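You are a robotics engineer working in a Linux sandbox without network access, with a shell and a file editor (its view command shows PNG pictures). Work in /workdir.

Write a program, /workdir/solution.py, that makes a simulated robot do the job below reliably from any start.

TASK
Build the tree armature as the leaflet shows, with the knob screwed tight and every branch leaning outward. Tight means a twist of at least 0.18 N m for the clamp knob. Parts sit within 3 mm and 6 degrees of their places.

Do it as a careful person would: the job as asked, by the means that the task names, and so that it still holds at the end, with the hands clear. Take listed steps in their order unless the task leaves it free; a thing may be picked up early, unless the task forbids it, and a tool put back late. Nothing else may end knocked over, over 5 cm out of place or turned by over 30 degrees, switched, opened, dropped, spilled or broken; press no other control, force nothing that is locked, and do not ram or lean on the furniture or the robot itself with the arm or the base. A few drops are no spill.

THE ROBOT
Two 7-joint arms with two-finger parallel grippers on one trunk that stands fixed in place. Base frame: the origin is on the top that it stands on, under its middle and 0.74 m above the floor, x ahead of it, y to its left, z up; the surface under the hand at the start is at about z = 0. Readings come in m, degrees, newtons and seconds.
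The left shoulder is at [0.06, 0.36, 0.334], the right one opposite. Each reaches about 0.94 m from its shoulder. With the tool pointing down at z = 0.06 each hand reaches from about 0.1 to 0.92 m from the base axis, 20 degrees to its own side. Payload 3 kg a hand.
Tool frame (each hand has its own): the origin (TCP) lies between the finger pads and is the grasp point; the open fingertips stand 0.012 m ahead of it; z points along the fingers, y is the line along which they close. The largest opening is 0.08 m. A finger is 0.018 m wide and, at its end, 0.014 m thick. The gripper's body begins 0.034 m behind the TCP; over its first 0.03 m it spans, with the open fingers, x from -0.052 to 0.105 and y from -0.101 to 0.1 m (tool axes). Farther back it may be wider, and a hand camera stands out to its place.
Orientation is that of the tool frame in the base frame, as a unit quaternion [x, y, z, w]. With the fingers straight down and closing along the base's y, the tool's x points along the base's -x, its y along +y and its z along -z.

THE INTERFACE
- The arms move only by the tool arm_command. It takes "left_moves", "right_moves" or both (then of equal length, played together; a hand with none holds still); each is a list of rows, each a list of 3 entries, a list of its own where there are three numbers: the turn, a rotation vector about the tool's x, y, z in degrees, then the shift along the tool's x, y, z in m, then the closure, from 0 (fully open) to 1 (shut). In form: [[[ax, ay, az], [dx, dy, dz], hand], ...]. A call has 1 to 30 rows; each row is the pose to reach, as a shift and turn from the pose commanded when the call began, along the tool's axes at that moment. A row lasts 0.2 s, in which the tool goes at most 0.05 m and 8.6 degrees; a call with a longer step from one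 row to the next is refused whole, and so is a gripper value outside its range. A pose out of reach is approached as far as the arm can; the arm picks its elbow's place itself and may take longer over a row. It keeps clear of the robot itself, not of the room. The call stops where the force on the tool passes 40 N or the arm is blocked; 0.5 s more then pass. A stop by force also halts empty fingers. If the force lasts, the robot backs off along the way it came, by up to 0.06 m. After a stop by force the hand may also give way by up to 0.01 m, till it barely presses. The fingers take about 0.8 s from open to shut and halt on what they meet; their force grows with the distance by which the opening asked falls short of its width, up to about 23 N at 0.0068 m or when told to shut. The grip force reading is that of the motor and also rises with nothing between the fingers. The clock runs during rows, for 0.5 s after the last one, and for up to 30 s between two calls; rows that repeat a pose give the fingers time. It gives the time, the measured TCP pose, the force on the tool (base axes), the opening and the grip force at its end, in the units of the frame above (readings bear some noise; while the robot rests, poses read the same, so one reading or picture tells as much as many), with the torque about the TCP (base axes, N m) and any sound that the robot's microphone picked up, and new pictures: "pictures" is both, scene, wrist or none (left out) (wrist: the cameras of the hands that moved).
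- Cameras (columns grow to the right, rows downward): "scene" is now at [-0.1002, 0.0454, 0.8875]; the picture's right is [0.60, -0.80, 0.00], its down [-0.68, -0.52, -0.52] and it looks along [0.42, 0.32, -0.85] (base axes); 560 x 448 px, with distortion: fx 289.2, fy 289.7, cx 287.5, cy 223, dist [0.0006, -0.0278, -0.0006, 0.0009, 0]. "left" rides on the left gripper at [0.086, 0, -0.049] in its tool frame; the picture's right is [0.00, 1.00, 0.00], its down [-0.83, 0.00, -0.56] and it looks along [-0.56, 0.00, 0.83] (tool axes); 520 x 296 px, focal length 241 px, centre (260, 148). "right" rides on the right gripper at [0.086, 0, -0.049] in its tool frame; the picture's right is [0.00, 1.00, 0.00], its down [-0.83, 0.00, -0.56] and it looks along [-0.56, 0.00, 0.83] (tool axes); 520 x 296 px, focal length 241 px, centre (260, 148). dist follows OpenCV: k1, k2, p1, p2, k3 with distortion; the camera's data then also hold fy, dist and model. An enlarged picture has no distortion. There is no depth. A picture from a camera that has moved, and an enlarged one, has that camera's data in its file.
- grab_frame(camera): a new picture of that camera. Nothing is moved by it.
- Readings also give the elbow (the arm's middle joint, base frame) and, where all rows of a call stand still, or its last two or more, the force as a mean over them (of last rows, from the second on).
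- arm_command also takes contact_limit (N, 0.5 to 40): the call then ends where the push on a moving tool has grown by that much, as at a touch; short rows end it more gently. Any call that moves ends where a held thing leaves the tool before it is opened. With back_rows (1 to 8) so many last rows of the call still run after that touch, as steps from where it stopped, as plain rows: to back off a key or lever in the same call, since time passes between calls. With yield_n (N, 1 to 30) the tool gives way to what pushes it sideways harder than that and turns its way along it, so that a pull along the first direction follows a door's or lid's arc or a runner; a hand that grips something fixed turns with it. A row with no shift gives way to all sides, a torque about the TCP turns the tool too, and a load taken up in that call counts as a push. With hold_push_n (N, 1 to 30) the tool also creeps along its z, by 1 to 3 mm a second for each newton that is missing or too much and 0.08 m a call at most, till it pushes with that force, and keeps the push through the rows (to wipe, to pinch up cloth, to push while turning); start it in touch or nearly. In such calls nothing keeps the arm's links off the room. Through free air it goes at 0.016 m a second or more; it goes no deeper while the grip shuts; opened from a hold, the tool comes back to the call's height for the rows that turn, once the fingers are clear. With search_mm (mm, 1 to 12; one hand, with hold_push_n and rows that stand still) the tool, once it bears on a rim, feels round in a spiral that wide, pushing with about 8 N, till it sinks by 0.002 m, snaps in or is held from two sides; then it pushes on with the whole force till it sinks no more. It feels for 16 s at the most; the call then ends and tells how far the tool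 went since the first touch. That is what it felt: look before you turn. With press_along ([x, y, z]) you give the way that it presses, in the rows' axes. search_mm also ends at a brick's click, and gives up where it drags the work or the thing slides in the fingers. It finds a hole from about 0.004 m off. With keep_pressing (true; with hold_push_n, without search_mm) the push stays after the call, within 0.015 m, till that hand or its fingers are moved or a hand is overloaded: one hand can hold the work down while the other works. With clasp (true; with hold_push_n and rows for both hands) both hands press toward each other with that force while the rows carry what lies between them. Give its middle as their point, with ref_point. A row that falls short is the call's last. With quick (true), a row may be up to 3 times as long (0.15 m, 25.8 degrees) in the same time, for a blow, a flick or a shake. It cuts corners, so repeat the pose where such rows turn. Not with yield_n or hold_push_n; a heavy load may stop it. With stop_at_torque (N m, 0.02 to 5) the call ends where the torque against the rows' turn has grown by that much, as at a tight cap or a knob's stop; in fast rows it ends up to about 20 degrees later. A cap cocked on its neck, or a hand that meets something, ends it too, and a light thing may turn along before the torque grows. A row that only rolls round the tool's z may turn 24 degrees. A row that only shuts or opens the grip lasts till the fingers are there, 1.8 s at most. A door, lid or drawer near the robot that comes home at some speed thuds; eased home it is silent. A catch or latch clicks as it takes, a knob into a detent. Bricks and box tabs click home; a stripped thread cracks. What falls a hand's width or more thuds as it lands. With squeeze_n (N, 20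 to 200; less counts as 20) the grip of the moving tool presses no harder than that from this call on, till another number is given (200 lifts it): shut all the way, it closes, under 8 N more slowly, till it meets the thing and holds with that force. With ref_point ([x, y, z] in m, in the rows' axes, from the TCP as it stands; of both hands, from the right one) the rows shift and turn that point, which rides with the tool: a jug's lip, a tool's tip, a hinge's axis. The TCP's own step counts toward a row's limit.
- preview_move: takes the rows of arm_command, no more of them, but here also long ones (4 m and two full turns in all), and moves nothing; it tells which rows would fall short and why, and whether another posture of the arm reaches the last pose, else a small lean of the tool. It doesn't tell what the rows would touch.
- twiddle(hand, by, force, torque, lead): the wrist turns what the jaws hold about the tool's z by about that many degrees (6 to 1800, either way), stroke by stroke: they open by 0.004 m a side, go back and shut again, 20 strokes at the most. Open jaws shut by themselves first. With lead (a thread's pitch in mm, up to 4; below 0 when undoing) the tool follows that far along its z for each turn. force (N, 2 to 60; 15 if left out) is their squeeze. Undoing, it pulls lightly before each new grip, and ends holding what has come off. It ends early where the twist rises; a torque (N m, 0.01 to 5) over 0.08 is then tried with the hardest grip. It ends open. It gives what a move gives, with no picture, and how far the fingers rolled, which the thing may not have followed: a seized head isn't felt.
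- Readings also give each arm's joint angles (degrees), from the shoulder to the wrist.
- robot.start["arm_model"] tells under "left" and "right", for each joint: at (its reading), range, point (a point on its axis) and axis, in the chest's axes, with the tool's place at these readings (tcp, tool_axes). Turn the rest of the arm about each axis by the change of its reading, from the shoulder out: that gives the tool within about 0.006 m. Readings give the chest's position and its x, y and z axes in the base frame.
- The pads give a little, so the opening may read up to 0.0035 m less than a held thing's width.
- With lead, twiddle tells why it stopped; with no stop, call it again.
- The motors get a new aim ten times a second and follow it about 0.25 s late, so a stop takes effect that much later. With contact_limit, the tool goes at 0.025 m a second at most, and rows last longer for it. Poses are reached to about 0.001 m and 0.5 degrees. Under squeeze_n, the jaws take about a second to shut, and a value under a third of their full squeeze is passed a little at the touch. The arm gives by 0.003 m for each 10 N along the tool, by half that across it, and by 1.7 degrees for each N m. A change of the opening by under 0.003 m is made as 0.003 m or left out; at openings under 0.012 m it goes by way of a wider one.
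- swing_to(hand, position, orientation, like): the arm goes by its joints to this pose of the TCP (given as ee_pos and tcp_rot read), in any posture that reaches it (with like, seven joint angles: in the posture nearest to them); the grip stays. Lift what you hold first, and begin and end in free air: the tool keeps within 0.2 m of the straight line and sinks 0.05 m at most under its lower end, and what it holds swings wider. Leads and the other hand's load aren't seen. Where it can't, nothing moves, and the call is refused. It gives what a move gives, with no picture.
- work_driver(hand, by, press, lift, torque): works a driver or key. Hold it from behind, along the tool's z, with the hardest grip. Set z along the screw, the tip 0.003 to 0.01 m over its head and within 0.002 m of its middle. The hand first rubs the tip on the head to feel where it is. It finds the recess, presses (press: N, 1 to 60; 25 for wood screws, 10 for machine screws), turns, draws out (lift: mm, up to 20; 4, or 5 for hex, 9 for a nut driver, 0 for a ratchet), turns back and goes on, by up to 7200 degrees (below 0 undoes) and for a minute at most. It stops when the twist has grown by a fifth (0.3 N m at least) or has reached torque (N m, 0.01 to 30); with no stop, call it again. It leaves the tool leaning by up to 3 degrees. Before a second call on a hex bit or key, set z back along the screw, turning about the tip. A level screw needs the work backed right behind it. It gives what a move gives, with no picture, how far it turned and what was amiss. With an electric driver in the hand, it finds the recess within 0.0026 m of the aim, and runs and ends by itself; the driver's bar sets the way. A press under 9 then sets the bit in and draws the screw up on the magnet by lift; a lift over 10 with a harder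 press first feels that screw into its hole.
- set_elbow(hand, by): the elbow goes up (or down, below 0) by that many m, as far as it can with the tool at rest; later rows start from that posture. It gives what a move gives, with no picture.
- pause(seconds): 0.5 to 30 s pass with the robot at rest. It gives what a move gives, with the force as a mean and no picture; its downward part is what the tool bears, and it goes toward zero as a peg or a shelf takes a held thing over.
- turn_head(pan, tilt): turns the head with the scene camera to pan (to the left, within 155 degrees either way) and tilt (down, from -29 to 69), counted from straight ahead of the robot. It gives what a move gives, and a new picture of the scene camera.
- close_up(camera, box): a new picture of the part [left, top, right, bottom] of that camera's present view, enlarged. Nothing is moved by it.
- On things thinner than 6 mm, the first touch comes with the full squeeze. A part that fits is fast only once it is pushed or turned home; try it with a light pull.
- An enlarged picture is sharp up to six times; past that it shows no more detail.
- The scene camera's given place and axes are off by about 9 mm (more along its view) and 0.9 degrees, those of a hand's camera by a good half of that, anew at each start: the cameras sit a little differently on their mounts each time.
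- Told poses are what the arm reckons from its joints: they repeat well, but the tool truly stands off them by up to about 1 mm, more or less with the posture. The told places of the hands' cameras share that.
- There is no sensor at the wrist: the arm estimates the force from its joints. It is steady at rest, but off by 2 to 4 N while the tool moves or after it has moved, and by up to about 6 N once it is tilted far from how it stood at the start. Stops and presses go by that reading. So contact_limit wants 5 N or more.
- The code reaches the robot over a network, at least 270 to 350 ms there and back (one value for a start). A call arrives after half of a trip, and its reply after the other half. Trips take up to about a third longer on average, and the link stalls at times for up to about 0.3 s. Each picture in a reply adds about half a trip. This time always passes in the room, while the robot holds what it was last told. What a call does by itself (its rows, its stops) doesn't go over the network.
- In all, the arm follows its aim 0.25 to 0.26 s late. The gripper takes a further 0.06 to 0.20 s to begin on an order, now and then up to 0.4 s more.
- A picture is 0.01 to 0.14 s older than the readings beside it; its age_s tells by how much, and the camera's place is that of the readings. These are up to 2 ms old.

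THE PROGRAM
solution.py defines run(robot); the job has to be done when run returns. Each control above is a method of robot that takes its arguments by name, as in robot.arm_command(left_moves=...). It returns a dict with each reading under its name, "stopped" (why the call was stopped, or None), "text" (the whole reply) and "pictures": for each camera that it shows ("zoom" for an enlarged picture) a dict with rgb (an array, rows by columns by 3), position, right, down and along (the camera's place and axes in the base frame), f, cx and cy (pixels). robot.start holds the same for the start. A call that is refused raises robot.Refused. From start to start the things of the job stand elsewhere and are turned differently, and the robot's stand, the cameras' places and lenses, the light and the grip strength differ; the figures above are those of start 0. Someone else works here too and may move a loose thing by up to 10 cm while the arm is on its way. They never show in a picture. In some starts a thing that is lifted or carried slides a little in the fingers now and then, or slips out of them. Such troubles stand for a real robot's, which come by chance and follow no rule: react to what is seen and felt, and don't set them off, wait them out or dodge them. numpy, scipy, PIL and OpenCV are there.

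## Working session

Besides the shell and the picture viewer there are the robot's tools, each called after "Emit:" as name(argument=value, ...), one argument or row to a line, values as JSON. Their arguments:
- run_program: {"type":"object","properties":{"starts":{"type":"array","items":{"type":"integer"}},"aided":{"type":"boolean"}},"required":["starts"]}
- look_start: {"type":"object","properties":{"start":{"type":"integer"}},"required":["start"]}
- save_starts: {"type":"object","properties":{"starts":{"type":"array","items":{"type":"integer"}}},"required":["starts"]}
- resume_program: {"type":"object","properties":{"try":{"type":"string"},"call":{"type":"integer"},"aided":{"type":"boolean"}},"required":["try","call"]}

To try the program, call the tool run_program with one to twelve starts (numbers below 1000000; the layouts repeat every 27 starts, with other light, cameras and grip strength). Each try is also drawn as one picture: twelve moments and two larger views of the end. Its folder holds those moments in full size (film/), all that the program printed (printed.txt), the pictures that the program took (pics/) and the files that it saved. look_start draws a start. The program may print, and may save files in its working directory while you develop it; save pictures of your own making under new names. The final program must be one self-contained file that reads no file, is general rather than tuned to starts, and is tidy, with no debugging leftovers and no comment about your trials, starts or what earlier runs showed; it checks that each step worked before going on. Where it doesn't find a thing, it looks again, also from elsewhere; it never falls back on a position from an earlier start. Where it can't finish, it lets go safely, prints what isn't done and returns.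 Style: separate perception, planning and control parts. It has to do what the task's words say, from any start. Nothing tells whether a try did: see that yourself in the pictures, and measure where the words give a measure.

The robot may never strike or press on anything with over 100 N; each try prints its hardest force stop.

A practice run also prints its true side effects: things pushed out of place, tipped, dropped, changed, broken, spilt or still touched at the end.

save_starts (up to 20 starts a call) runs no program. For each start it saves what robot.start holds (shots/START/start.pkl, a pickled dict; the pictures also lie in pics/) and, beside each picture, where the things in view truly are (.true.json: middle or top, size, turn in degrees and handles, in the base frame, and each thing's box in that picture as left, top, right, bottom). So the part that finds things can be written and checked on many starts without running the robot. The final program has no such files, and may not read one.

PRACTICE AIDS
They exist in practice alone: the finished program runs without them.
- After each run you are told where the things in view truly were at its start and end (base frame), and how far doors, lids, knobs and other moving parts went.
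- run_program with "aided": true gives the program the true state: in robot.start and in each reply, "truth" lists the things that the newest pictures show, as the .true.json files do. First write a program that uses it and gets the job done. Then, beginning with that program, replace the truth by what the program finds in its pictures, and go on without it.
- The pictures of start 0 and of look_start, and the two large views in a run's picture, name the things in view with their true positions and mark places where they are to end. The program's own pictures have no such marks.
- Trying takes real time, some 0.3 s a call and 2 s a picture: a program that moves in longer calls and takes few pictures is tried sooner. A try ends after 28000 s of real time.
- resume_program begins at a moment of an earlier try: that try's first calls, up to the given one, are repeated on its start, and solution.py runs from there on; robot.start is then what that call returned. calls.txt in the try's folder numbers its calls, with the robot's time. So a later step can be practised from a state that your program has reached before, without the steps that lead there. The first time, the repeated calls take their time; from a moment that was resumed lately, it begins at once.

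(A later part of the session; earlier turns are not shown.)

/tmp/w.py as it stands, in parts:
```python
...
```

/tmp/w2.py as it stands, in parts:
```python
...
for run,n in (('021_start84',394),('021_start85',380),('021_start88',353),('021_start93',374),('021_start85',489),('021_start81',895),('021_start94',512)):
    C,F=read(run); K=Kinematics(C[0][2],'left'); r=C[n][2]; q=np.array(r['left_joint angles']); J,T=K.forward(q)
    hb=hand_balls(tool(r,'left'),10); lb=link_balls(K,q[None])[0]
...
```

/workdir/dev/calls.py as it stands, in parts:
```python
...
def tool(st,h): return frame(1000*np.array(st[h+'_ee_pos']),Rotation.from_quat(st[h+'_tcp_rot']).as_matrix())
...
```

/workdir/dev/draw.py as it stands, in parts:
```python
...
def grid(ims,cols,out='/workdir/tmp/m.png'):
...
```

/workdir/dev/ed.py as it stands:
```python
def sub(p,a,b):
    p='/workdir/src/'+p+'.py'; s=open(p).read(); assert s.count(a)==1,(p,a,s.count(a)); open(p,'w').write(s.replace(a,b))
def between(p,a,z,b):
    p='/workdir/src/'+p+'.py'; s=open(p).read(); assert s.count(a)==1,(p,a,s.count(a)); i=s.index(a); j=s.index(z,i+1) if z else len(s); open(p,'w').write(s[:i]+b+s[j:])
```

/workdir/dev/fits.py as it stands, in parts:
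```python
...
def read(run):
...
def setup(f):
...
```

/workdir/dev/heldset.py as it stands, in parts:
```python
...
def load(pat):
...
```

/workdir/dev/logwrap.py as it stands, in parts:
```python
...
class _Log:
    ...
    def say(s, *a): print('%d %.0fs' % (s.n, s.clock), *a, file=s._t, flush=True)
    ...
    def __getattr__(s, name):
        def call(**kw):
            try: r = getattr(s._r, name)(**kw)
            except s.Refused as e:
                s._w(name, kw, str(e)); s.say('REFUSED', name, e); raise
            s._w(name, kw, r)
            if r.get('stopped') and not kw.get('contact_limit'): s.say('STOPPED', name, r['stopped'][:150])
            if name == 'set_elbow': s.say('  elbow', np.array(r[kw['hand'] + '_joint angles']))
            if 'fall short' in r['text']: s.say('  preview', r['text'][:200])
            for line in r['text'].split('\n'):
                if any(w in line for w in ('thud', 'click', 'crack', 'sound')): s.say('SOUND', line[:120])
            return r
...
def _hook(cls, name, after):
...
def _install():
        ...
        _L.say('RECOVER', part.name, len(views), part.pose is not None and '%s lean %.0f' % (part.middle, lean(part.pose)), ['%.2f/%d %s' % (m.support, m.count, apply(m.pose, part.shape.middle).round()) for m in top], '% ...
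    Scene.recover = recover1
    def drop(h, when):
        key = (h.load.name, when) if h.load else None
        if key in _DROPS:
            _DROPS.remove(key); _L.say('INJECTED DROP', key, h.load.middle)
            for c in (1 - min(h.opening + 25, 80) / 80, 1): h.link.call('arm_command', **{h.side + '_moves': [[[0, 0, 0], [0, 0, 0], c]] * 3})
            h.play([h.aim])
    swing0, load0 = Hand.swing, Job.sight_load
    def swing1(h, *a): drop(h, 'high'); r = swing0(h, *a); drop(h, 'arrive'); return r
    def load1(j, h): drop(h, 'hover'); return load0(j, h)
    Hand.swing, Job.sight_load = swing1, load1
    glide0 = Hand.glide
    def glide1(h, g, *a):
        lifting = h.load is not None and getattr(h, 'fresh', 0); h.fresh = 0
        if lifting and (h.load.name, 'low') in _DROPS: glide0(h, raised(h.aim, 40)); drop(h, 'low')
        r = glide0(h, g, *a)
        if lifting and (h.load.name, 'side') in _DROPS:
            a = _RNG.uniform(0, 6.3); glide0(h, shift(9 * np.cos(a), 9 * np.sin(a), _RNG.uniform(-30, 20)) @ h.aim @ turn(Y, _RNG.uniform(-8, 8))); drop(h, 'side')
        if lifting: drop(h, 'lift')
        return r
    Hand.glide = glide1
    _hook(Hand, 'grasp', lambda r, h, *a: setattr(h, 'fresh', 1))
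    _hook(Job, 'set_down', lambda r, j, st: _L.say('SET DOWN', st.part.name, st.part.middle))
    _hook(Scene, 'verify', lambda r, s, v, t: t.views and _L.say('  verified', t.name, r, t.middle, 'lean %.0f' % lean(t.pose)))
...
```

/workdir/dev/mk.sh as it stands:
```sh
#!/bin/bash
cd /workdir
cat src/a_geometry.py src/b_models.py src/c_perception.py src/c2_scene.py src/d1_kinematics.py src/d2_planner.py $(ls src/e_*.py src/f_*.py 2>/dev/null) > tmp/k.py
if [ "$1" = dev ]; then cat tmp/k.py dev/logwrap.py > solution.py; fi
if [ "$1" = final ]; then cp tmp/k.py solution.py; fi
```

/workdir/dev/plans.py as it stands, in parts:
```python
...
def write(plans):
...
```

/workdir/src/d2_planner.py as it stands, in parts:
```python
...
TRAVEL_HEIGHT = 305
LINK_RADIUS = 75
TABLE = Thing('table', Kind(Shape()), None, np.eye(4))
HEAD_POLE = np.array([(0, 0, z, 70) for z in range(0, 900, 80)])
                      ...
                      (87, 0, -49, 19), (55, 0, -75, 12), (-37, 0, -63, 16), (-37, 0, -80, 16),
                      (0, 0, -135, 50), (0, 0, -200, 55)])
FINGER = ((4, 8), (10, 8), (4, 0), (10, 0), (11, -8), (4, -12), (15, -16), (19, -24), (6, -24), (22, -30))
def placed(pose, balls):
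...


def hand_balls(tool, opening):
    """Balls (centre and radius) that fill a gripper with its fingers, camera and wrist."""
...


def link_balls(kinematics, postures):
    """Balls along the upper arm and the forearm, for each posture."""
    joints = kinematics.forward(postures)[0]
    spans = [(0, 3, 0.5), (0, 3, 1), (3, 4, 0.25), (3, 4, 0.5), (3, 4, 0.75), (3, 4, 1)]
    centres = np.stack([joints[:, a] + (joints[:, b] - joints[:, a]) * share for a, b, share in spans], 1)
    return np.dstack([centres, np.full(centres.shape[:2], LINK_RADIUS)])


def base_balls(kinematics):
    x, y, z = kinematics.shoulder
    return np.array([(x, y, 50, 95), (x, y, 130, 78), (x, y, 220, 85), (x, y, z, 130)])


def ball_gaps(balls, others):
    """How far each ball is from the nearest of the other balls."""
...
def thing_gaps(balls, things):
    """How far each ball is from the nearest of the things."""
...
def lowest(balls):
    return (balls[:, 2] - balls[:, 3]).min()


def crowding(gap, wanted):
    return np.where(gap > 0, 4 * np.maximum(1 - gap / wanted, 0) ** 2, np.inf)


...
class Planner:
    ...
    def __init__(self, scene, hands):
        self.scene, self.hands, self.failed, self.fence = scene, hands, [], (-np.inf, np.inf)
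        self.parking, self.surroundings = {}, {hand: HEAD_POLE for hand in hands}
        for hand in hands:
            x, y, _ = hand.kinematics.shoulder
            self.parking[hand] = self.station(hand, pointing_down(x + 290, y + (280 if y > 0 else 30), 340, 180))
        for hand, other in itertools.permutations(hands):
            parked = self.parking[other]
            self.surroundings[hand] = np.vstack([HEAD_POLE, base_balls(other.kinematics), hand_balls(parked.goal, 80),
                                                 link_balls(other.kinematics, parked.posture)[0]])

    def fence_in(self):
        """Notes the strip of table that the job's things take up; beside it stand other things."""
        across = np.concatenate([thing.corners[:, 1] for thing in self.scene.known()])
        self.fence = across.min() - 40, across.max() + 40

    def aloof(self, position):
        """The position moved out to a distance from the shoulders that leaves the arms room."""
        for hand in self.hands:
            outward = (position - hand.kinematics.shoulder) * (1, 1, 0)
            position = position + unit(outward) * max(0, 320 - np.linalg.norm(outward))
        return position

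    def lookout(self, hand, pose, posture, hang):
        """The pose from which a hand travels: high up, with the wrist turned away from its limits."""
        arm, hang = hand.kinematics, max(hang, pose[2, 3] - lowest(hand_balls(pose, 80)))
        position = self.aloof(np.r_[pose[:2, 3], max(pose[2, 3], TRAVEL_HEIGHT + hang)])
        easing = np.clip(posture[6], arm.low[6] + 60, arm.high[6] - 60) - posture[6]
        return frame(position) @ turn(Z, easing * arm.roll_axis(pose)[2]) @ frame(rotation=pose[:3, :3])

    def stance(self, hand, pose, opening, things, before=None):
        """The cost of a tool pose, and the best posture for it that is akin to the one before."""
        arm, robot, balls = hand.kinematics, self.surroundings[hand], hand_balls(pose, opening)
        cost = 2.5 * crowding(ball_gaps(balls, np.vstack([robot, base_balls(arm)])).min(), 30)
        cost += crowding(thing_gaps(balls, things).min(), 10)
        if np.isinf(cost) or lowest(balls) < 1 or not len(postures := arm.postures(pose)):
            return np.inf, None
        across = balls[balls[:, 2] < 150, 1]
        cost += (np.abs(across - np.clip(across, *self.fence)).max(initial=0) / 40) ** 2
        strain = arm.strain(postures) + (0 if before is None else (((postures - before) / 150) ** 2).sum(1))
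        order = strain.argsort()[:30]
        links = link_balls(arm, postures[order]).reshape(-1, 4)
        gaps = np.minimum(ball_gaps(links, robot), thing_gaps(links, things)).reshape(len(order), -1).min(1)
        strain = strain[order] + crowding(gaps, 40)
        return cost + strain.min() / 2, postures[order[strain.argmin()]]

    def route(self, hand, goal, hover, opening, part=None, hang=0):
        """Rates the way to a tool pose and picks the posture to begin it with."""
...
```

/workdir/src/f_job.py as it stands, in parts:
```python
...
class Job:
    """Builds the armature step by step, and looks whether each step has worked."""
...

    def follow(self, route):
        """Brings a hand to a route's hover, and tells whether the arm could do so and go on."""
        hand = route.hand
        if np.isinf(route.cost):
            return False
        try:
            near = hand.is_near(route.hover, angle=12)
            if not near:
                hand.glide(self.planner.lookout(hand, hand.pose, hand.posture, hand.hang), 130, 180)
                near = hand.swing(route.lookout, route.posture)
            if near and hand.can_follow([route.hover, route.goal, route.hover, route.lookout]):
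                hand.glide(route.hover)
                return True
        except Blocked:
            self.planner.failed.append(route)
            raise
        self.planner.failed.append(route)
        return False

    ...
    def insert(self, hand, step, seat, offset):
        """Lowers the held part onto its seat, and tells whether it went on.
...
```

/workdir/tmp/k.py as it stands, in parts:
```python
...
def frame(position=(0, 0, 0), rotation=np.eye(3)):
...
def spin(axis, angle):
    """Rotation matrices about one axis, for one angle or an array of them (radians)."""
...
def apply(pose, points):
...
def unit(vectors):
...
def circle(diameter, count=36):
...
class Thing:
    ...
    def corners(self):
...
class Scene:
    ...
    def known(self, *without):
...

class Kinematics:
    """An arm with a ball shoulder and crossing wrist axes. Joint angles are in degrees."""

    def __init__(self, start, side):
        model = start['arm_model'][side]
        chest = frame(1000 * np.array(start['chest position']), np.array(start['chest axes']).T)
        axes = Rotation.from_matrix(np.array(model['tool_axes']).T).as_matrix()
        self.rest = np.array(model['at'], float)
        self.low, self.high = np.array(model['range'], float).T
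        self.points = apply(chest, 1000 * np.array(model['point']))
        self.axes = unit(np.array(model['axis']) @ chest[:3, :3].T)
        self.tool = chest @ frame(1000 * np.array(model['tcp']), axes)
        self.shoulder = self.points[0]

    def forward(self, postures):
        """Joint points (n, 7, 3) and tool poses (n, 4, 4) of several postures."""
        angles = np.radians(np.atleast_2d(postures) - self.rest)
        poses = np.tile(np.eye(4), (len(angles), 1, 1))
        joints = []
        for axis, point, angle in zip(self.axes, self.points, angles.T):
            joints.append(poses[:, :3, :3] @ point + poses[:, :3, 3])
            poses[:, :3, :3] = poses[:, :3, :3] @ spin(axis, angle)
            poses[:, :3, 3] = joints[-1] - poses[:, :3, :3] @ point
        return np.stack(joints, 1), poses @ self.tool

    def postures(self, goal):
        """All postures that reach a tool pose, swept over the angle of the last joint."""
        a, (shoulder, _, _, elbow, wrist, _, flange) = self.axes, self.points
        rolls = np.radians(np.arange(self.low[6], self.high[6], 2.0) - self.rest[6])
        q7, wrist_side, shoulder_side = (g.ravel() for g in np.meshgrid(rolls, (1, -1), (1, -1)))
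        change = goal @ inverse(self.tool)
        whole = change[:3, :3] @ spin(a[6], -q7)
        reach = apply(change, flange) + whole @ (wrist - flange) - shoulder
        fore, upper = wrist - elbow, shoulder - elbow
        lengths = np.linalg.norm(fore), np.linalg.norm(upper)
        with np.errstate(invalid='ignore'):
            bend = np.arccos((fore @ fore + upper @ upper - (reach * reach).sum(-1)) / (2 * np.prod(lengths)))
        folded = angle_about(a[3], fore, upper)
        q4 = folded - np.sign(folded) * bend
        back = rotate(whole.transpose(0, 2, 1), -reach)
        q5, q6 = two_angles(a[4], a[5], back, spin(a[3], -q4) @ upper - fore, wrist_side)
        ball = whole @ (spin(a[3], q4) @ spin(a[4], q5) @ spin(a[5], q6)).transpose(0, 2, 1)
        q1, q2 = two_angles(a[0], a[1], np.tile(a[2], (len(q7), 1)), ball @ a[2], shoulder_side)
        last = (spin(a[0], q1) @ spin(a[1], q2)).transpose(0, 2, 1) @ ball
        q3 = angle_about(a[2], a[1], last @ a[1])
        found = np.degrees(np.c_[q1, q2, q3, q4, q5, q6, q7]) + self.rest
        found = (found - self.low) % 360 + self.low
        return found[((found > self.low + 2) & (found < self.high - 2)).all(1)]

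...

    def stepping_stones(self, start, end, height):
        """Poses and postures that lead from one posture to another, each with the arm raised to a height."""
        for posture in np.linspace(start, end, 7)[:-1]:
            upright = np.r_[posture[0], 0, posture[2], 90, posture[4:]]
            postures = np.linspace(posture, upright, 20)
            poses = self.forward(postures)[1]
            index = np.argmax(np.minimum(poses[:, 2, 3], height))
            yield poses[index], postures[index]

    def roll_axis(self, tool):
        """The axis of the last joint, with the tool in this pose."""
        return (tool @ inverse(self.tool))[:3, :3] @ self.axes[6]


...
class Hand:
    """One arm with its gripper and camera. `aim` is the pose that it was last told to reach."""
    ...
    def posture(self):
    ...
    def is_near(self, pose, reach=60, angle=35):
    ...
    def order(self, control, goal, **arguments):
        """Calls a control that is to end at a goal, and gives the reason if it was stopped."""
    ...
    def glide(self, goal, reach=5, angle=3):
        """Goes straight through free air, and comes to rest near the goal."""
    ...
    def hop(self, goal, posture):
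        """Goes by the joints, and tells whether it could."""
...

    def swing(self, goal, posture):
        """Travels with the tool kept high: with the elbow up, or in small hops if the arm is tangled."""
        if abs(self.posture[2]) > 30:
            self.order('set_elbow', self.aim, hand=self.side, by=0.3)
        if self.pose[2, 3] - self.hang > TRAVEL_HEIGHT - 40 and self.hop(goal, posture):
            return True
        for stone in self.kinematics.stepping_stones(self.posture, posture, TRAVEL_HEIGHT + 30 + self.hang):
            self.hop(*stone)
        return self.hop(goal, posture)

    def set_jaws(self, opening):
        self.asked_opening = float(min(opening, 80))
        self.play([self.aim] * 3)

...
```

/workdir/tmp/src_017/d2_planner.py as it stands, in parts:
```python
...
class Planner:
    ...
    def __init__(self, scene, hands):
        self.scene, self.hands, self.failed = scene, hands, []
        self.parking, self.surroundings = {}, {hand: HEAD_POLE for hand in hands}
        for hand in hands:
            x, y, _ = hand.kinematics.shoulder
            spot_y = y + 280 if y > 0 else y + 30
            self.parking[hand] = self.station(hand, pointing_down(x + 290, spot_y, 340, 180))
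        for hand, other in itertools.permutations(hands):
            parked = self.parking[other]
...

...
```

```bash
cd /workdir/dev; cp -r ../src ../tmp/src_021; python - <<'E'
from ed import *
between('d1_kinematics','class Kinematics:','    def postures(self, goal):','''class Kinematics:
    """An arm with a ball shoulder and crossing wrist axes. Joint angles are in degrees."""

    def __init__(self, start, side):
        model = start['arm_model'][side]
        chest = frame(1000 * np.array(start['chest position']), np.array(start['chest axes']).T)
        axes = Rotation.from_matrix(np.array(model['tool_axes']).T).as_matrix()
        self.rest = np.array(model['at'], float)
        self.low, self.high = np.array(model['range'], float).T
        self.points = apply(chest, 1000 * np.array(model['point']))
        self.axes = unit(np.array(model['axis']) @ chest[:3, :3].T)
        self.tool = chest @ frame(1000 * np.array(model['tcp']), axes)
        self.shoulder = self.points[0]

    def forward(self, postures):
        """Joint points (n, 7, 3), joint axes (n, 7, 3) and tool poses (n, 4, 4) of several postures."""
        angles = np.radians(np.atleast_2d(postures) - self.rest)
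        poses = np.tile(np.eye(4), (len(angles), 1, 1))
        joints, axes = [], []
        for axis, point, angle in zip(self.axes, self.points, angles.T):
            joints.append(poses[:, :3, :3] @ point + poses[:, :3, 3])
            axes.append(poses[:, :3, :3] @ axis)
            poses[:, :3, :3] = poses[:, :3, :3] @ spin(axis, angle)
            poses[:, :3, 3] = joints[-1] - poses[:, :3, :3] @ point
        return np.stack(joints, 1), np.stack(axes, 1), poses @ self.tool

''')
sub('d1_kinematics',"poses = self.forward(postures)[1]","poses = self.forward(postures)[2]")
between('d2_planner','def link_balls(','def base_balls(','''def link_balls(kinematics, postures):
    """Balls along the upper arm and the forearm, for each posture. Elbow and wrist bulge along their axes."""
    joints, axes, _ = kinematics.forward(postures)
    shoulder, elbow, wrist = joints[:, 0], joints[:, 3], joints[:, 4]
    balls = [((shoulder + elbow) / 2, 75), *((elbow + side * axes[:, 3], 68) for side in (-45, 45)),
             *((elbow + (wrist - elbow) * share, 75) for share in (0.25, 0.5, 0.75, 1)),
             *((elbow + (wrist - elbow) * share - side * axes[:, 5], 58) for share, side in ((0.75, 55), (1, 80)))]
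    return np.stack([np.c_[centres, np.full(len(centres), radius)] for centres, radius in balls], 1)


''')
sub('d2_planner',"LINK_RADIUS = 75\n","")
sub('d2_planner',"(0, 0, -135, 50), (0, 0, -200, 55)])","(0, 0, -135, 50), (0, 0, -200, 55), (0, 0, -250, 55)])")
E
./mk.sh; cat > /tmp/d.py <<'E'
import sys; sys.path.insert(0,'/workdir/dev')
from calls import *
ims=[]
for run in ('021_start94','021_start81','021_start85','021_start88'):
    C,F=read(run); s=C[0][2]; p=s['pictures']['scene']; im=cv2.resize(cv2.imdecode(p['rgb'],1),None,fx=1.5,fy=1.5)
    im=np.clip(im.astype(float)**0.8*3.2,0,255).astype(np.uint8)
    R=np.c_[p['right'],p['down'],p['along']]
    for side in('left','right'):
        K=Kinematics(s,side); q=np.array(s[side+'_joint angles'])
        B=np.vstack([link_balls(K,q[None])[0],hand_balls(tool(s,side),80)[-3:]])
        for b in B:
            c=(b[:3]-1000*np.array(p['position']))@R
            cv2.circle(im,(int(1.5*(p['cx']+p['f']*c[0]/c[2])),int(1.5*(p['cy']+p['f']*c[1]/c[2]))),int(1.5*p['f']*b[3]/c[2]),(255,0,0) if b[3]==58 else (0,200,255),1)
    ims.append(im)
draw.grid(ims,2)
E
python /tmp/d.py
```

```text
(no output)
```

View /workdir/tmp/m.png

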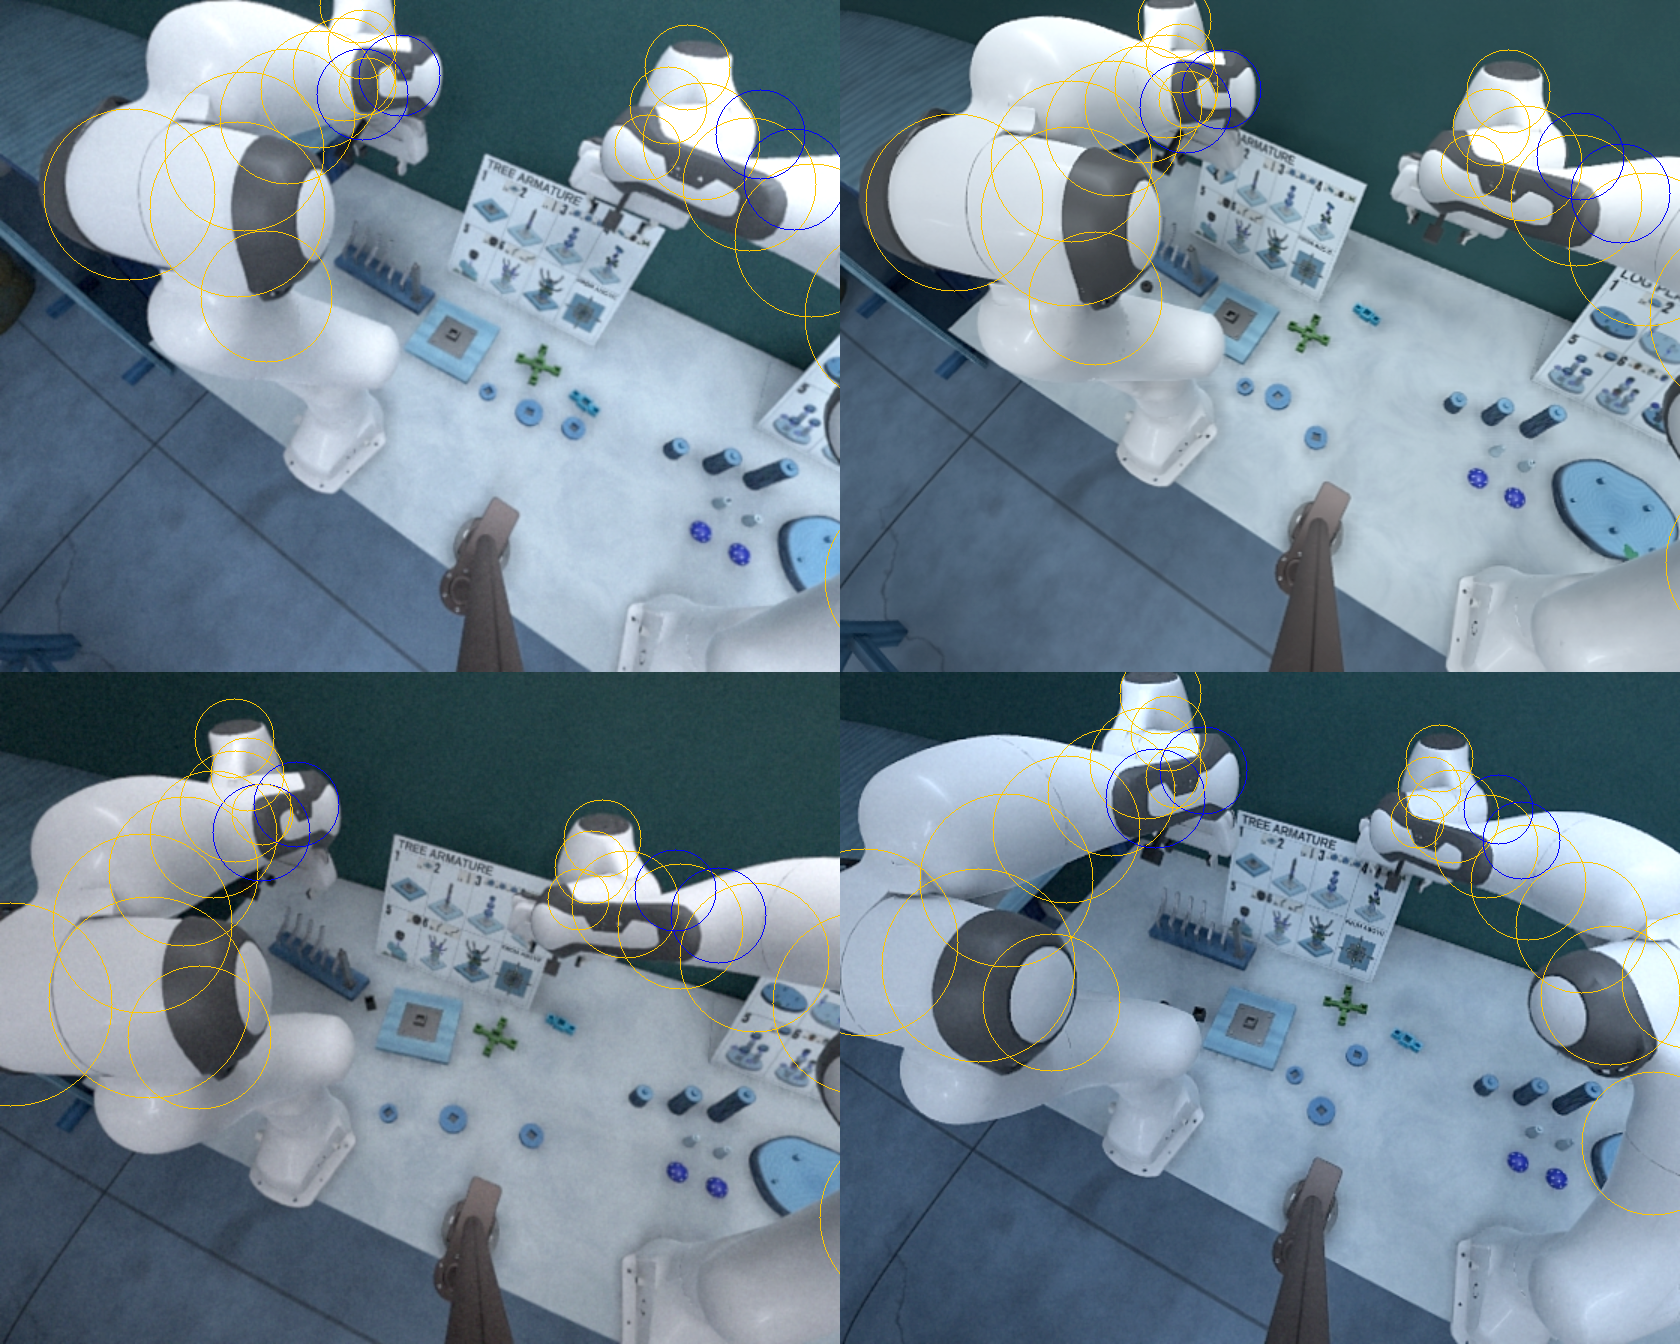

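```bash
cd /workdir/dev; python - <<'E'
from ed import *
between('d2_planner','def link_balls(','def base_balls(','''def link_balls(kinematics, postures):
    """Balls that fill the upper arm and the forearm, for each posture. The wrist bulges towards the other arm."""
    joints, axes, _ = kinematics.forward(postures)
    shoulder, elbow, wrist = joints[:, 0], joints[:, 3], joints[:, 4]
    upper, fore = (axes[:, i] * ((elbow - end) * axes[:, i]).sum(1)[:, None] for i, end in ((2, shoulder), (4, wrist)))
    inward = -np.sign(kinematics.shoulder[1]) * axes[:, 5]
    balls = [(shoulder + 0.5 * upper, 70), (shoulder + 0.85 * upper, 75),
             (elbow + 55 * axes[:, 3], 68), (elbow - 55 * axes[:, 3], 68),
             *((wrist + share * fore, 70) for share in (0, 0.45, 0.65, 0.85)),
             *((wrist + share * fore + side * inward, 60) for share, side in ((0, 78), (0.15, 70), (0.3, 45)))]
    return np.stack([np.c_[centres, np.full(len(centres), radius)] for centres, radius in balls], 1)


''')
E
./mk.sh; sed -i 's/b\[3\]==58/b[3]==60/; s/021_start94.,.021_start81.,/021_start94'"'"',/; s/.021_start85.,//' /tmp/d.py; python /tmp/d.py; python /tmp/w.py 2>&1 | sed 's/^/ /' | head; sed -i 's/J,T=K.forward/J,_,T=K.forward/' /tmp/w.py /tmp/w2.py; cat >> /tmp/w.py <<'E'
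    print('  link gaps',[(t.name,thing_gaps(lb,[t]).min().round()) for t in sc.known() if thing_gaps(lb,[t]).min()<30])
E
python /tmp/w.py; python /tmp/w2.py | grep "hand max" | cut -c1-60
```

```text
 Traceback (most recent call last):
   File "/tmp/w.py", line 4, in <module>
     C,F=read(run); K=Kinematics(C[0][2],'left'); r=C[n][2]; q=np.array(r['left_joint angles']); J,T=K.forward(q)
                                                                                                 ^^^
 ValueError: too many values to unpack (expected 2)
021_start81 895 hand max x 675 link max x 627 joints 4-6 [[533.0, 728.0, 237.0], [533.0, 728.0, 237.0], [541.0, 761.0, 102.0]] leaflet back 697.0 gap leaflet 5.0 -15.0
   in tool [[436.0, -188.0, -272.0], [82.0, -31.0, -207.0], [82.0, -31.0, -207.0], [-0.0, -0.0, -100.0]]
  link gaps [('leaflet', np.float64(-15.0))]
021_start94 512 hand max x 581 link max x 500 joints 4-6 [[430.0, 454.0, 248.0], [430.0, 454.0, 248.0], [489.0, 466.0, 123.0]] leaflet back 722.0 gap leaflet 32.0 132.0
   in tool [[324.0, -120.0, -504.0], [85.0, -26.0, -207.0], [85.0, -26.0, -207.0], [0.0, 0.0, -100.0]]
  link gaps [('long branch', np.float64(-9.0))]
021_start84 394 hand max x 767 link max x 700 joints 4-6 [[6
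021_start85 380 hand max x 765 link max x 709 joints 4-6 [[6
021_start88 353 hand max x 766 link max x 701 joints 4-6 [[6
021_start93 374 hand max x 752 link max x 719 joints 4-6 [[6
021_start85 489 hand max x 682 link max x 632 joints 4-6 [[5
021_start81 895 hand max x 675 link max x 627 joints 4-6 [[5
021_start94 512 hand max x 581 link max x 500 joints 4-6 [[4
```

View /workdir/tmp/m.png

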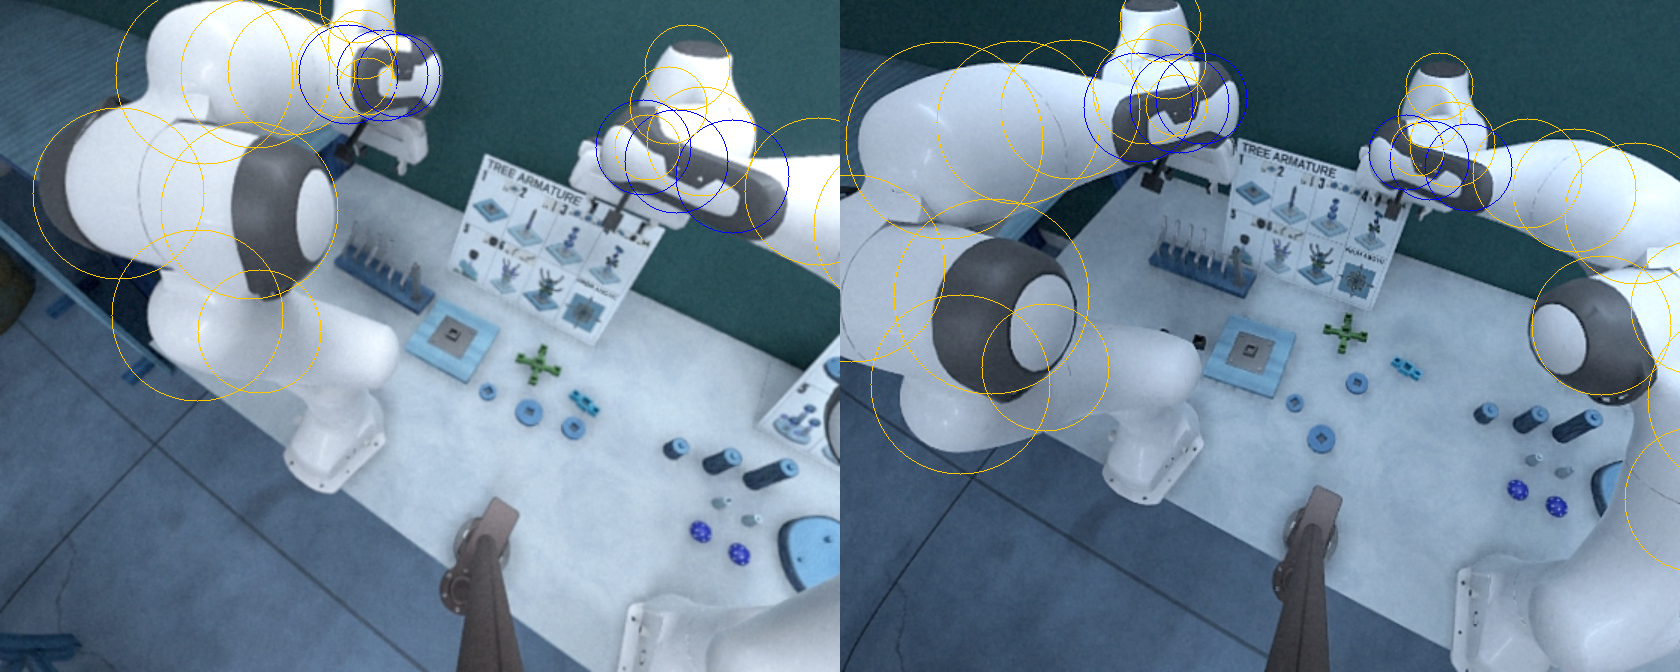

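```bash
cd /workdir/dev; cat > /tmp/sw.py <<'E'
import sys; sys.path.insert(0,'/workdir/dev')
from calls import *
rows=[]
for run in sorted(glob.glob('/workdir/runs/02[01]_start*')):
    run=run.split('/')[-1]; C,F=read(run); K={s:Kinematics(C[0][2],s) for s in('left','right')}; st=C[0][2]
    f=[f for f in F if f['n']>=0][0]; sc,*_=setup(f); back=sc.leaflet.corners[:,0].max()
    for n,(name,kw,r) in enumerate(C):
        if not isinstance(r,dict) or 'left_ee_pos' not in r: continue
        if name=='swing_to' and not r.get('stopped'):
            h=kw['hand']; qs=np.linspace(st[h+'_joint angles'],r[h+'_joint angles'],15); T=K[h].forward(qs)[2]
            B=np.concatenate([np.stack([hand_balls(t,80) for t in T]),link_balls(K[h],qs)],1)
            lo=(B[...,2]-B[...,3]).min(1); x=(B[...,0]+B[...,3]).max(1)
            rows.append((run,n,h,lo.min(),min(lo[0],lo[-1])-lo.min(),x.max()-back,max(x[0],x[-1])-back,T[:,2,3].min()-min(T[0,2,3],T[-1,2,3])))
        st=r
A=np.array([r[3:] for r in rows]); print(len(A)); print(np.percentile(A,[0,1,5,25,50,75,95,99,100],axis=0))
for r in sorted(rows,key=lambda r:r[3])[:8]: print(r[:3],np.array(r[3:]))
for r in sorted(rows,key=lambda r:-r[5])[:12]: print(r[:3],np.array(r[3:]))
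C,F=read('021_start85'); r=C[489][2]; f=[f for f in F if 0<=f['n']<489][-1]; sc,*_=setup(f); K=Kinematics(C[0][2],'left')
print(thing_gaps(hand_balls(tool(r,'left'),10),[sc.leaflet]).min(), thing_gaps(link_balls(K,np.array(r['left_joint angles'])[None])[0],[sc.leaflet]).min())
E
python /tmp/sw.py
```

```text
1410
[[ 265.7    0.  -388.5 -388.5  -21. ]
 [ 287.4    0.  -309.9 -314.1  -10. ]
 [ 296.5    0.  -277.7 -290.1   -5.2]
 [ 304.4    0.  -221.5 -238.9    0. ]
 [ 305.9    0.  -196.  -215.9    0. ]
 [ 308.1    0.6 -151.4 -189.7    0. ]
 [ 376.2    9.7  -89.5 -102.4    0. ]
 [ 393.5   17.3  -18.4  -18.4    0. ]
 [ 402.6   39.4   62.3   62.3    0. ]]
('021_start85', 492, 'left') [265.7  39.4 -35.  -44.9 -14.4]
('020_start67', 236, 'left') [ 267.6   37.3 -126.7 -144.1  -21. ]
('021_start94', 299, 'left') [ 270.2   34.6 -125.7 -133.4  -20.3]
('020_start55', 237, 'left') [ 271.4   33.6 -137.6 -150.2  -15.4]
('020_start55', 214, 'left') [274.2  30.6 -76.2 -76.2 -18. ]
('020_start63', 243, 'left') [280.9  24.3 -74.3 -74.3 -16.7]
('021_start82', 123, 'left') [ 281.8    0.  -285.  -285.     0. ]
('021_start85', 480, 'left') [282.   26.  -65.4 -65.4  -2.8]
('021_start84', 398, 'left') [321.2   0.   62.3  62.3   0. ]
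('021_start85', 382, 'left') [304.6   0.   52.4  52.4   0. ]
('021_start84', 384, 'left') [288.9  16.7  47.5  47.5  -5.4]
('021_start93', 376, 'left') [318.2   0.   43.9  38.6   0. ]
('021_start88', 356, 'left') [302.    3.5  42.4  42.4  -0.7]
('021_start86', 369, 'left') [318.4   0.   42.1  34.4   0. ]
('021_start86', 359, 'left') [292.5  12.4  36.6  36.6  -0.7]
('021_start94', 379, 'left') [288.8  16.   35.3  35.3  -7.1]
('021_start94', 389, 'left') [310.1   1.   31.2  31.2   0. ]
('021_start93', 364, 'left') [290.7  13.8  26.   26.   -8.1]
('021_start91', 334, 'left') [322.6   0.2  19.1  16.7   0. ]
('021_start91', 324, 'left') [285.2  19.9  17.9  17.9 -11.7]
-49.20255543545906 27.73432343942899
```

```bash
cd /workdir/dev; python - <<'E'
from ed import *
between('d1_kinematics','    def stepping_stones(','    def roll_axis(','')
sub('d2_planner','''def crowding(gap, wanted):''','''def farthest(balls):
    return (balls[..., 0] + balls[..., 3]).max(-1)


def crowding(gap, wanted):''')
sub('d2_planner',"    return (balls[:, 2] - balls[:, 3]).min()\n","    return (balls[..., 2] - balls[..., 3]).min(-1)\n")
sub('d2_planner',"        self.scene, self.hands, self.failed, self.fence = scene, hands, [], (-np.inf, np.inf)\n",
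"        self.scene, self.hands, self.failed = scene, hands, []\n        self.fence, self.depth = (-np.inf, np.inf), np.inf\n")
between('d2_planner','    def fence_in(self):','    def aloof(','''    def fence_in(self):
        """Notes the room that the job's things take up. Beside it stand others, behind the leaflet is a wall."""
        corners = np.vstack([thing.corners for thing in self.scene.known()])
        self.fence = corners[:, 1].min() - 40, corners[:, 1].max() + 40
        self.depth = corners[:, 0].max() + (110 if self.scene.leaflet.pose is None else 15)

    def overstep(self, hand, postures, margin=0):
        """How far an arm or its load is too low or too far out for travelling, in each posture."""
        body = hand_balls(np.eye(4), 80)
        if hand.load:
            corners = apply(hand.load.local, hand.load.shape.corners)
            body = np.vstack([body, np.c_[corners, np.zeros(len(corners))]])
        tools = hand.kinematics.forward(postures)[2]
        balls = np.hstack([[placed(tool, body) for tool in tools], link_balls(hand.kinematics, postures)])
        return np.maximum(np.maximum(TRAVEL_HEIGHT - 25 - lowest(balls), farthest(balls) - self.depth) + margin, 0)

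    def can_swing(self, hand, posture):
        overstep = self.overstep(hand, np.linspace(hand.posture, posture, 20))
        return overstep.max() < overstep[-1] + 5

    def stepping_stones(self, hand, end):
        """Poses and postures that lead to a posture, each with the arm drawn in and up as far as need be."""
        for posture in np.linspace(hand.posture, end, 7)[:-1]:
            postures = np.linspace(posture, np.r_[posture[0], -20, posture[2], 105, posture[4:]], 20)
            stone = postures[self.overstep(hand, postures, 40).argmin()]
            yield hand.kinematics.forward(stone)[2][0], stone

''')
sub('d2_planner',"        cost += crowding(thing_gaps(balls, things).min(), 10)\n","        cost += crowding(thing_gaps(balls, things).min(), 10) + crowding(self.depth - farthest(balls), 20)\n")
sub('d2_planner','''        gaps = np.minimum(ball_gaps(links, robot), thing_gaps(links, things)).reshape(len(order), -1).min(1)
        strain = strain[order] + crowding(gaps, 40)
''','''        gaps = np.min([ball_gaps(links, robot), thing_gaps(links, things), self.depth - farthest(links[:, None])], 0)
        strain = strain[order] + crowding(gaps.reshape(len(order), -1).min(1), 40)
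''')
between('e_control','    def swing(self, goal, posture):','    def set_jaws(','''    def raise_elbow(self):
        if abs(self.posture[2]) > 30:
            self.order('set_elbow', self.aim, hand=self.side, by=0.3)

''')
between('f_job','    def follow(self, route):','            if near and hand.can_follow','''    def swing(self, route):
        """Brings a hand up and over to a route's lookout, in small hops where a long one won't do."""
        hand, planner = route.hand, self.planner
        hand.glide(planner.lookout(hand, hand.pose, hand.posture, hand.hang), 130, 180)
        hand.raise_elbow()
        if planner.can_swing(hand, route.posture) and hand.hop(route.lookout, route.posture):
            return True
        for stone in planner.stepping_stones(hand, route.posture):
            hand.hop(*stone)
        return planner.can_swing(hand, route.posture) and hand.hop(route.lookout, route.posture)

    def follow(self, route):
        """Brings a hand to a route's hover, and tells whether the arm could do so and go on."""
        hand = route.hand
        if np.isinf(route.cost):
            return False
        try:
            near = hand.is_near(route.hover, angle=12) or self.swing(route)
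''')
s=open('logwrap.py').read()
s=s.replace("swing0, load0 = Hand.swing, Job.sight_load","swing0, load0 = Job.swing, Job.sight_load")
s=s.replace("def swing1(h, *a): drop(h, 'high'); r = swing0(h, *a); drop(h, 'arrive'); return r","def swing1(j, ro): r = swing0(j, ro); drop(ro.hand, 'arrive'); return r\n    _hook(Hand, 'raise_elbow', lambda r, h: drop(h, 'high'))\n    _hook(Planner, 'can_swing', lambda r, p, h, q: r or _L.say('  no direct swing', h.side, h.posture, q, p.overstep(h, np.linspace(h.posture, q, 10))))")
s=s.replace("Hand.swing, Job.sight_load = swing1, load1","Job.swing, Job.sight_load = swing1, load1")
s=s.replace("_L.say('SET DOWN', st.part.name, st.part.middle)","_L.say('SET DOWN', st.part.name, st.part.pose is not None and st.part.middle)")
s=s.replace("('thud', 'click', 'crack', 'sound')","('thud', 'click', 'crack', 'sound', 'leant')")
open('logwrap.py','w').write(s)
E
./mk.sh; grep -n "" ../runs/021_start81/trace.txt | sed -n '/INJECTED DROP (.long/,$p' | grep -v "glide err" | cut -c1-210 | head -70; grep -i "branch" ../runs/021_start81/printed.txt | head -20 | cut -c1-200; ls ../runs/021_start81 ../runs/021_start81/film
```

```text
152:302 720s INJECTED DROP ('long branch', 'side') [408.6 760.  145.5]
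153:305 724s TROUBLE order the long branch has slipped out of the left hand
154:312 733s FIND [] missing ['long branch']
155:314 738s   swing [ -58.6   -2.8    7.3  127.7  -10.5   42.5 -143. ] [-45.7, -2.6, -5.4, 127.4, -11.2, 43.0, -142.6]
156:317 740s FIND [] missing ['long branch']
157:322 750s RECOVER long branch 3 [444.9 749.9  16.5] lean 86 ['0.80/435 [445. 750.  17.]', '0.79/435 [445. 750.  17.]', '0.79/435 [445. 750.  17.]', '0.79/435 [445. 750.  17.]'] 16s
158:322 750s FIND [] missing []
159:322 750s FIND [] missing []
160:328 778s   fit  long branch 0.88/157 [ 0.1  0.1 -0.2  0.5 -0.5  0.5] at [387.  744.3  29.4] 
161:328 778s   verified long branch True [444.6 751.1  18.6] lean 83
162:330 790s   feel err [ 0.   0.1  0.4 -0.1  0.1 -0.1] at [466.2 752.6  18.2] F [1.9 1.5 1.9] w 21.0 
163:330 790s REACH long branch left tilt 15 yaw 180 cost 1.6 [-33.2  38.4  -8.9 112.8  -6.5  40.7 -35.3]
164:331 792s TROUBLE grasp the grip missed the long branch
166:338 802s FIND [] missing ['long branch']
167:340 807s   swing [ -58.6   -2.8    7.3  127.7  -10.5   42.5 -143. ] [-45.6, -2.8, -5.4, 127.5, -11.7, 42.9, -142.0]
168:343 809s FIND [] missing ['long branch']
169:348 819s RECOVER long branch 3 False ['0.79/435 [445. 750.  17.]', '0.78/435 [445. 750.  17.]', '0.78/435 [445. 750.  17.]', '0.78/435 [445. 750.  17.]'] 19s
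170:348 819s FIND [] missing ['long branch']
171:350 843s   swing [-132.1   -1.5   79.7  121.3   19.1   59.6   83. ] [-101.7, -0.4, 49.6, 121.4, 17.7, 59.2, 84.0]
172:353 845s RECOVER long branch 4 [445.  749.7  17.2] lean 85 ['0.79/576 [445. 750.  17.]', '0.78/576 [445. 750.  17.]', '0.78/576 [445. 750.  17.]', '0.77/576 [445. 750.  17.]'] 21s
173:353 845s FIND [] missing []
174:353 845s FIND [] missing []
175:355 873s   elbow [-96.4   3.4  44.8 117.1  13.6  65.4  68.2]
176:360 881s   fit  long branch 0.89/157 [ 0.5  1.   0.2  1.  -0.2  0.8] at [388.1 742.7  26.1] 
177:360 881s   verified long branch True [445.6 750.9  16. ] lean 82
178:362 895s   feel err [-0.   0.2 -0.1 -0.2 -0.1 -0.2] at [467.4 753.1  16.3] F [0.8 0.3 1.2] w 21.0 
179:362 895s REACH long branch left tilt 15 yaw -179 cost 1.0 [-33.3  38.9  -8.7 112.3  -6.1  41.  -33.9]
180:363 897s TROUBLE grasp the grip missed the long branch
181:370 906s FIND [] missing ['long branch']
182:372 911s   swing [ -58.6   -2.8    7.3  127.7  -10.5   42.5 -143. ] [-45.0, -2.8, -6.1, 127.7, -11.7, 42.5, -142.4]
183:375 914s FIND [] missing ['long branch']
184:380 923s RECOVER long branch 3 False ['0.81/435 [444. 750.  18.]', '0.81/435 [444. 750.  18.]', '0.81/435 [444. 751.  18.]', '0.81/435 [444. 750.  18.]'] 19s
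185:380 923s FIND [] missing ['long branch']
186:382 948s   swing [-132.1   -1.5   79.7  121.3   19.1   59.6   83. ] [-104.4, -0.4, 52.3, 121.5, 17.9, 59.2, 83.9]
187:385 950s RECOVER long branch 4 False ['0.79/576 [444. 750.  18.]', '0.78/576 [444. 751.  18.]', '0.78/576 [444. 750.  18.]', '0.78/576 [444. 750.  18.]'] 19s
188:385 950s FIND [] missing ['long branch']
189:387 973s   elbow [-98.8   3.2  47.3 117.5  13.5  65.   68.2]
190:391 980s RECOVER long branch 5 [444.3 750.4  18.2] lean 86 ['0.81/576 [444. 750.  18.]', '0.81/576 [444. 751.  18.]', '0.79/576 [444. 750.  18.]', '0.78/576 [444. 751.  18.]'] 24s
191:391 980s FIND [] missing []
192:391 980s FIND [] missing []
193:397 1014s   fit  long branch 0.82/157 [-0.1  0.2  0.2  0.3  0.2  0.7] at [387.5 743.3  28.7] 
194:397 1014s   verified long branch True [444.6 751.2  16.3] lean 84
196:399 1028s   feel err [ 0.4  0.3  0.1 -0.3  0.1  0.1] at [465.8 753.3  15.7] F [ 2.3 -0.2  1.2] w 20.8 
197:399 1028s REACH long branch left tilt 15 yaw -179 cost 1.1 [-36.4  38.6  -5.8 112.6  -9.5  40.8 -32.5]
198:400 1030s TROUBLE grasp the grip missed the long branch
199:407 1039s FIND [] missing ['long branch']
200:409 1044s   swing [ -58.6   -2.8    7.3  127.7  -10.5   42.5 -143. ] [-45.3, -2.7, -5.9, 127.4, -11.1, 43.0, -142.5]
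201:412 1046s FIND [] missing ['long branch']
202:417 1056s RECOVER long branch 3 False ['0.79/435 [445. 750.  19.]', '0.78/435 [444. 751.  18.]', '0.78/435 [445. 750.  19.]', '0.78/435 [445. 750.  18.]'] 21s
203:417 1056s FIND [] missing ['long branch']
204:419 1081s   swing [-132.1   -1.5   79.7  121.3   19.1   59.6   83. ] [-97.8, -0.5, 45.7, 121.5, 17.9, 59.1, 83.6]
205:422 1084s RECOVER long branch 4 False ['0.77/576 [445. 750.  18.]', '0.76/576 [445. 750.  18.]', '0.76/576 [445. 750.  18.]', '0.76/576 [445. 750.  18.]'] 23s
206:422 1084s FIND [] missing ['long branch']
207:424 1111s   elbow [-92.8   3.3  41.1 117.   13.5  65.6  67.7]
208:428 1118s RECOVER long branch 5 False ['0.82/576 [444. 751.  18.]', '0.77/576 [445. 750.  18.]', '0.77/576 [445. 750.  18.]', '0.76/576 [445. 750.  18.]'] 26s
209:428 1118s FIND [] missing ['long branch']
210:433 1150s RECOVER long branch 6 False ['0.77/574 [445. 750.  18.]', '0.76/576 [445. 750.  18.]', '0.76/588 [444. 750.  18.]', '0.76/576 [445. 750.  17.]'] 29s
211:433 1150s FIND [] missing ['long branch']
212:452 1205s RECOVER long branch 9 False ['0.78/574 [445. 750.  18.]', '0.77/574 [445. 750.  18.]', '0.77/588 [445. 750.  18.]', '0.76/576 [445. 750.  18.]'] 34s
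213:452 1205s FIND [] missing ['long branch']
214:471 1261s RECOVER long branch 12 False ['0.80/564 [444. 751.  18.]', '0.77/574 [445. 750.  18.]', '0.77/574 [445. 750.  18.]', '0.76/576 [445. 750.  18.]'] 53s
215:471 1261s FIND [] missing ['long branch']
216:486 1315s RECOVER long branch 15 False ['0.80/564 [445. 750.  18.]', '0.77/574 [445. 750.  18.]', '0.77/574 [445. 750.  18.]', '0.77/574 [445. 750.  18.]'] 34s
217:486 1315s FIND [] missing ['long branch']
218:505 1378s RECOVER long branch 18 False ['0.81/96 [362. 719.  -8.]', '0.80/564 [445. 750.  18.]', '0.77/574 [445. 750.  18.]', '0.77/574 [445. 750.  18.]'] 44s
219:505 1378s FIND [] missing ['long branch']
220:515 1421s RECOVER long branch 20 [444.6 750.4  18.2] lean 84 ['0.81/96 [362. 719.  -8.]', '0.80/564 [445. 750.  18.]', '0.77/574 [445. 750.  18.]', '0.77/574 [445. 750.  18.]'] 42s
221:515 1421s FIND [] missing []
223:525 1465s   fit  long branch 0.91/157 [ 0.8  1.2 -0.   0.9 -0.5  0.4] at [387.9 742.5  26.3] 
224:525 1465s   verified long branch True [445.3 751.3  16. ] lean 82
Trying again: the long branch has slipped out of the left hand
Trying again: the grip missed the long branch
Trying again: the grip missed the long branch
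Trying again: the grip missed the long branch
Trying again: the grip missed the long branch
Trying again: not found: long branch
Trying again: not found: long branch
Trying again: not found: long branch
Trying again: not found: long branch
Trying again: not found: long branch
Trying again: not found: long branch
Trying again: not found: long branch
Giving up: not found: long branch
Not done: fit the long branch, fit the long branch, fit the long branch, fit the long branch, fit the short branch, fit the short branch
../runs/021_start81:
calls.txt
film
film.png
log.pkl
pics
printed.txt
solution.py
trace.txt

../runs/021_start81/film:
00_0s.png
01_50s.png
02_134s.png
03_222s.png
04_351s.png
05_566s.png
06_922s.png
07_1145s.png
08_1453s.png
09_1859s.png
10_2423s.png
11_2840s.png
```

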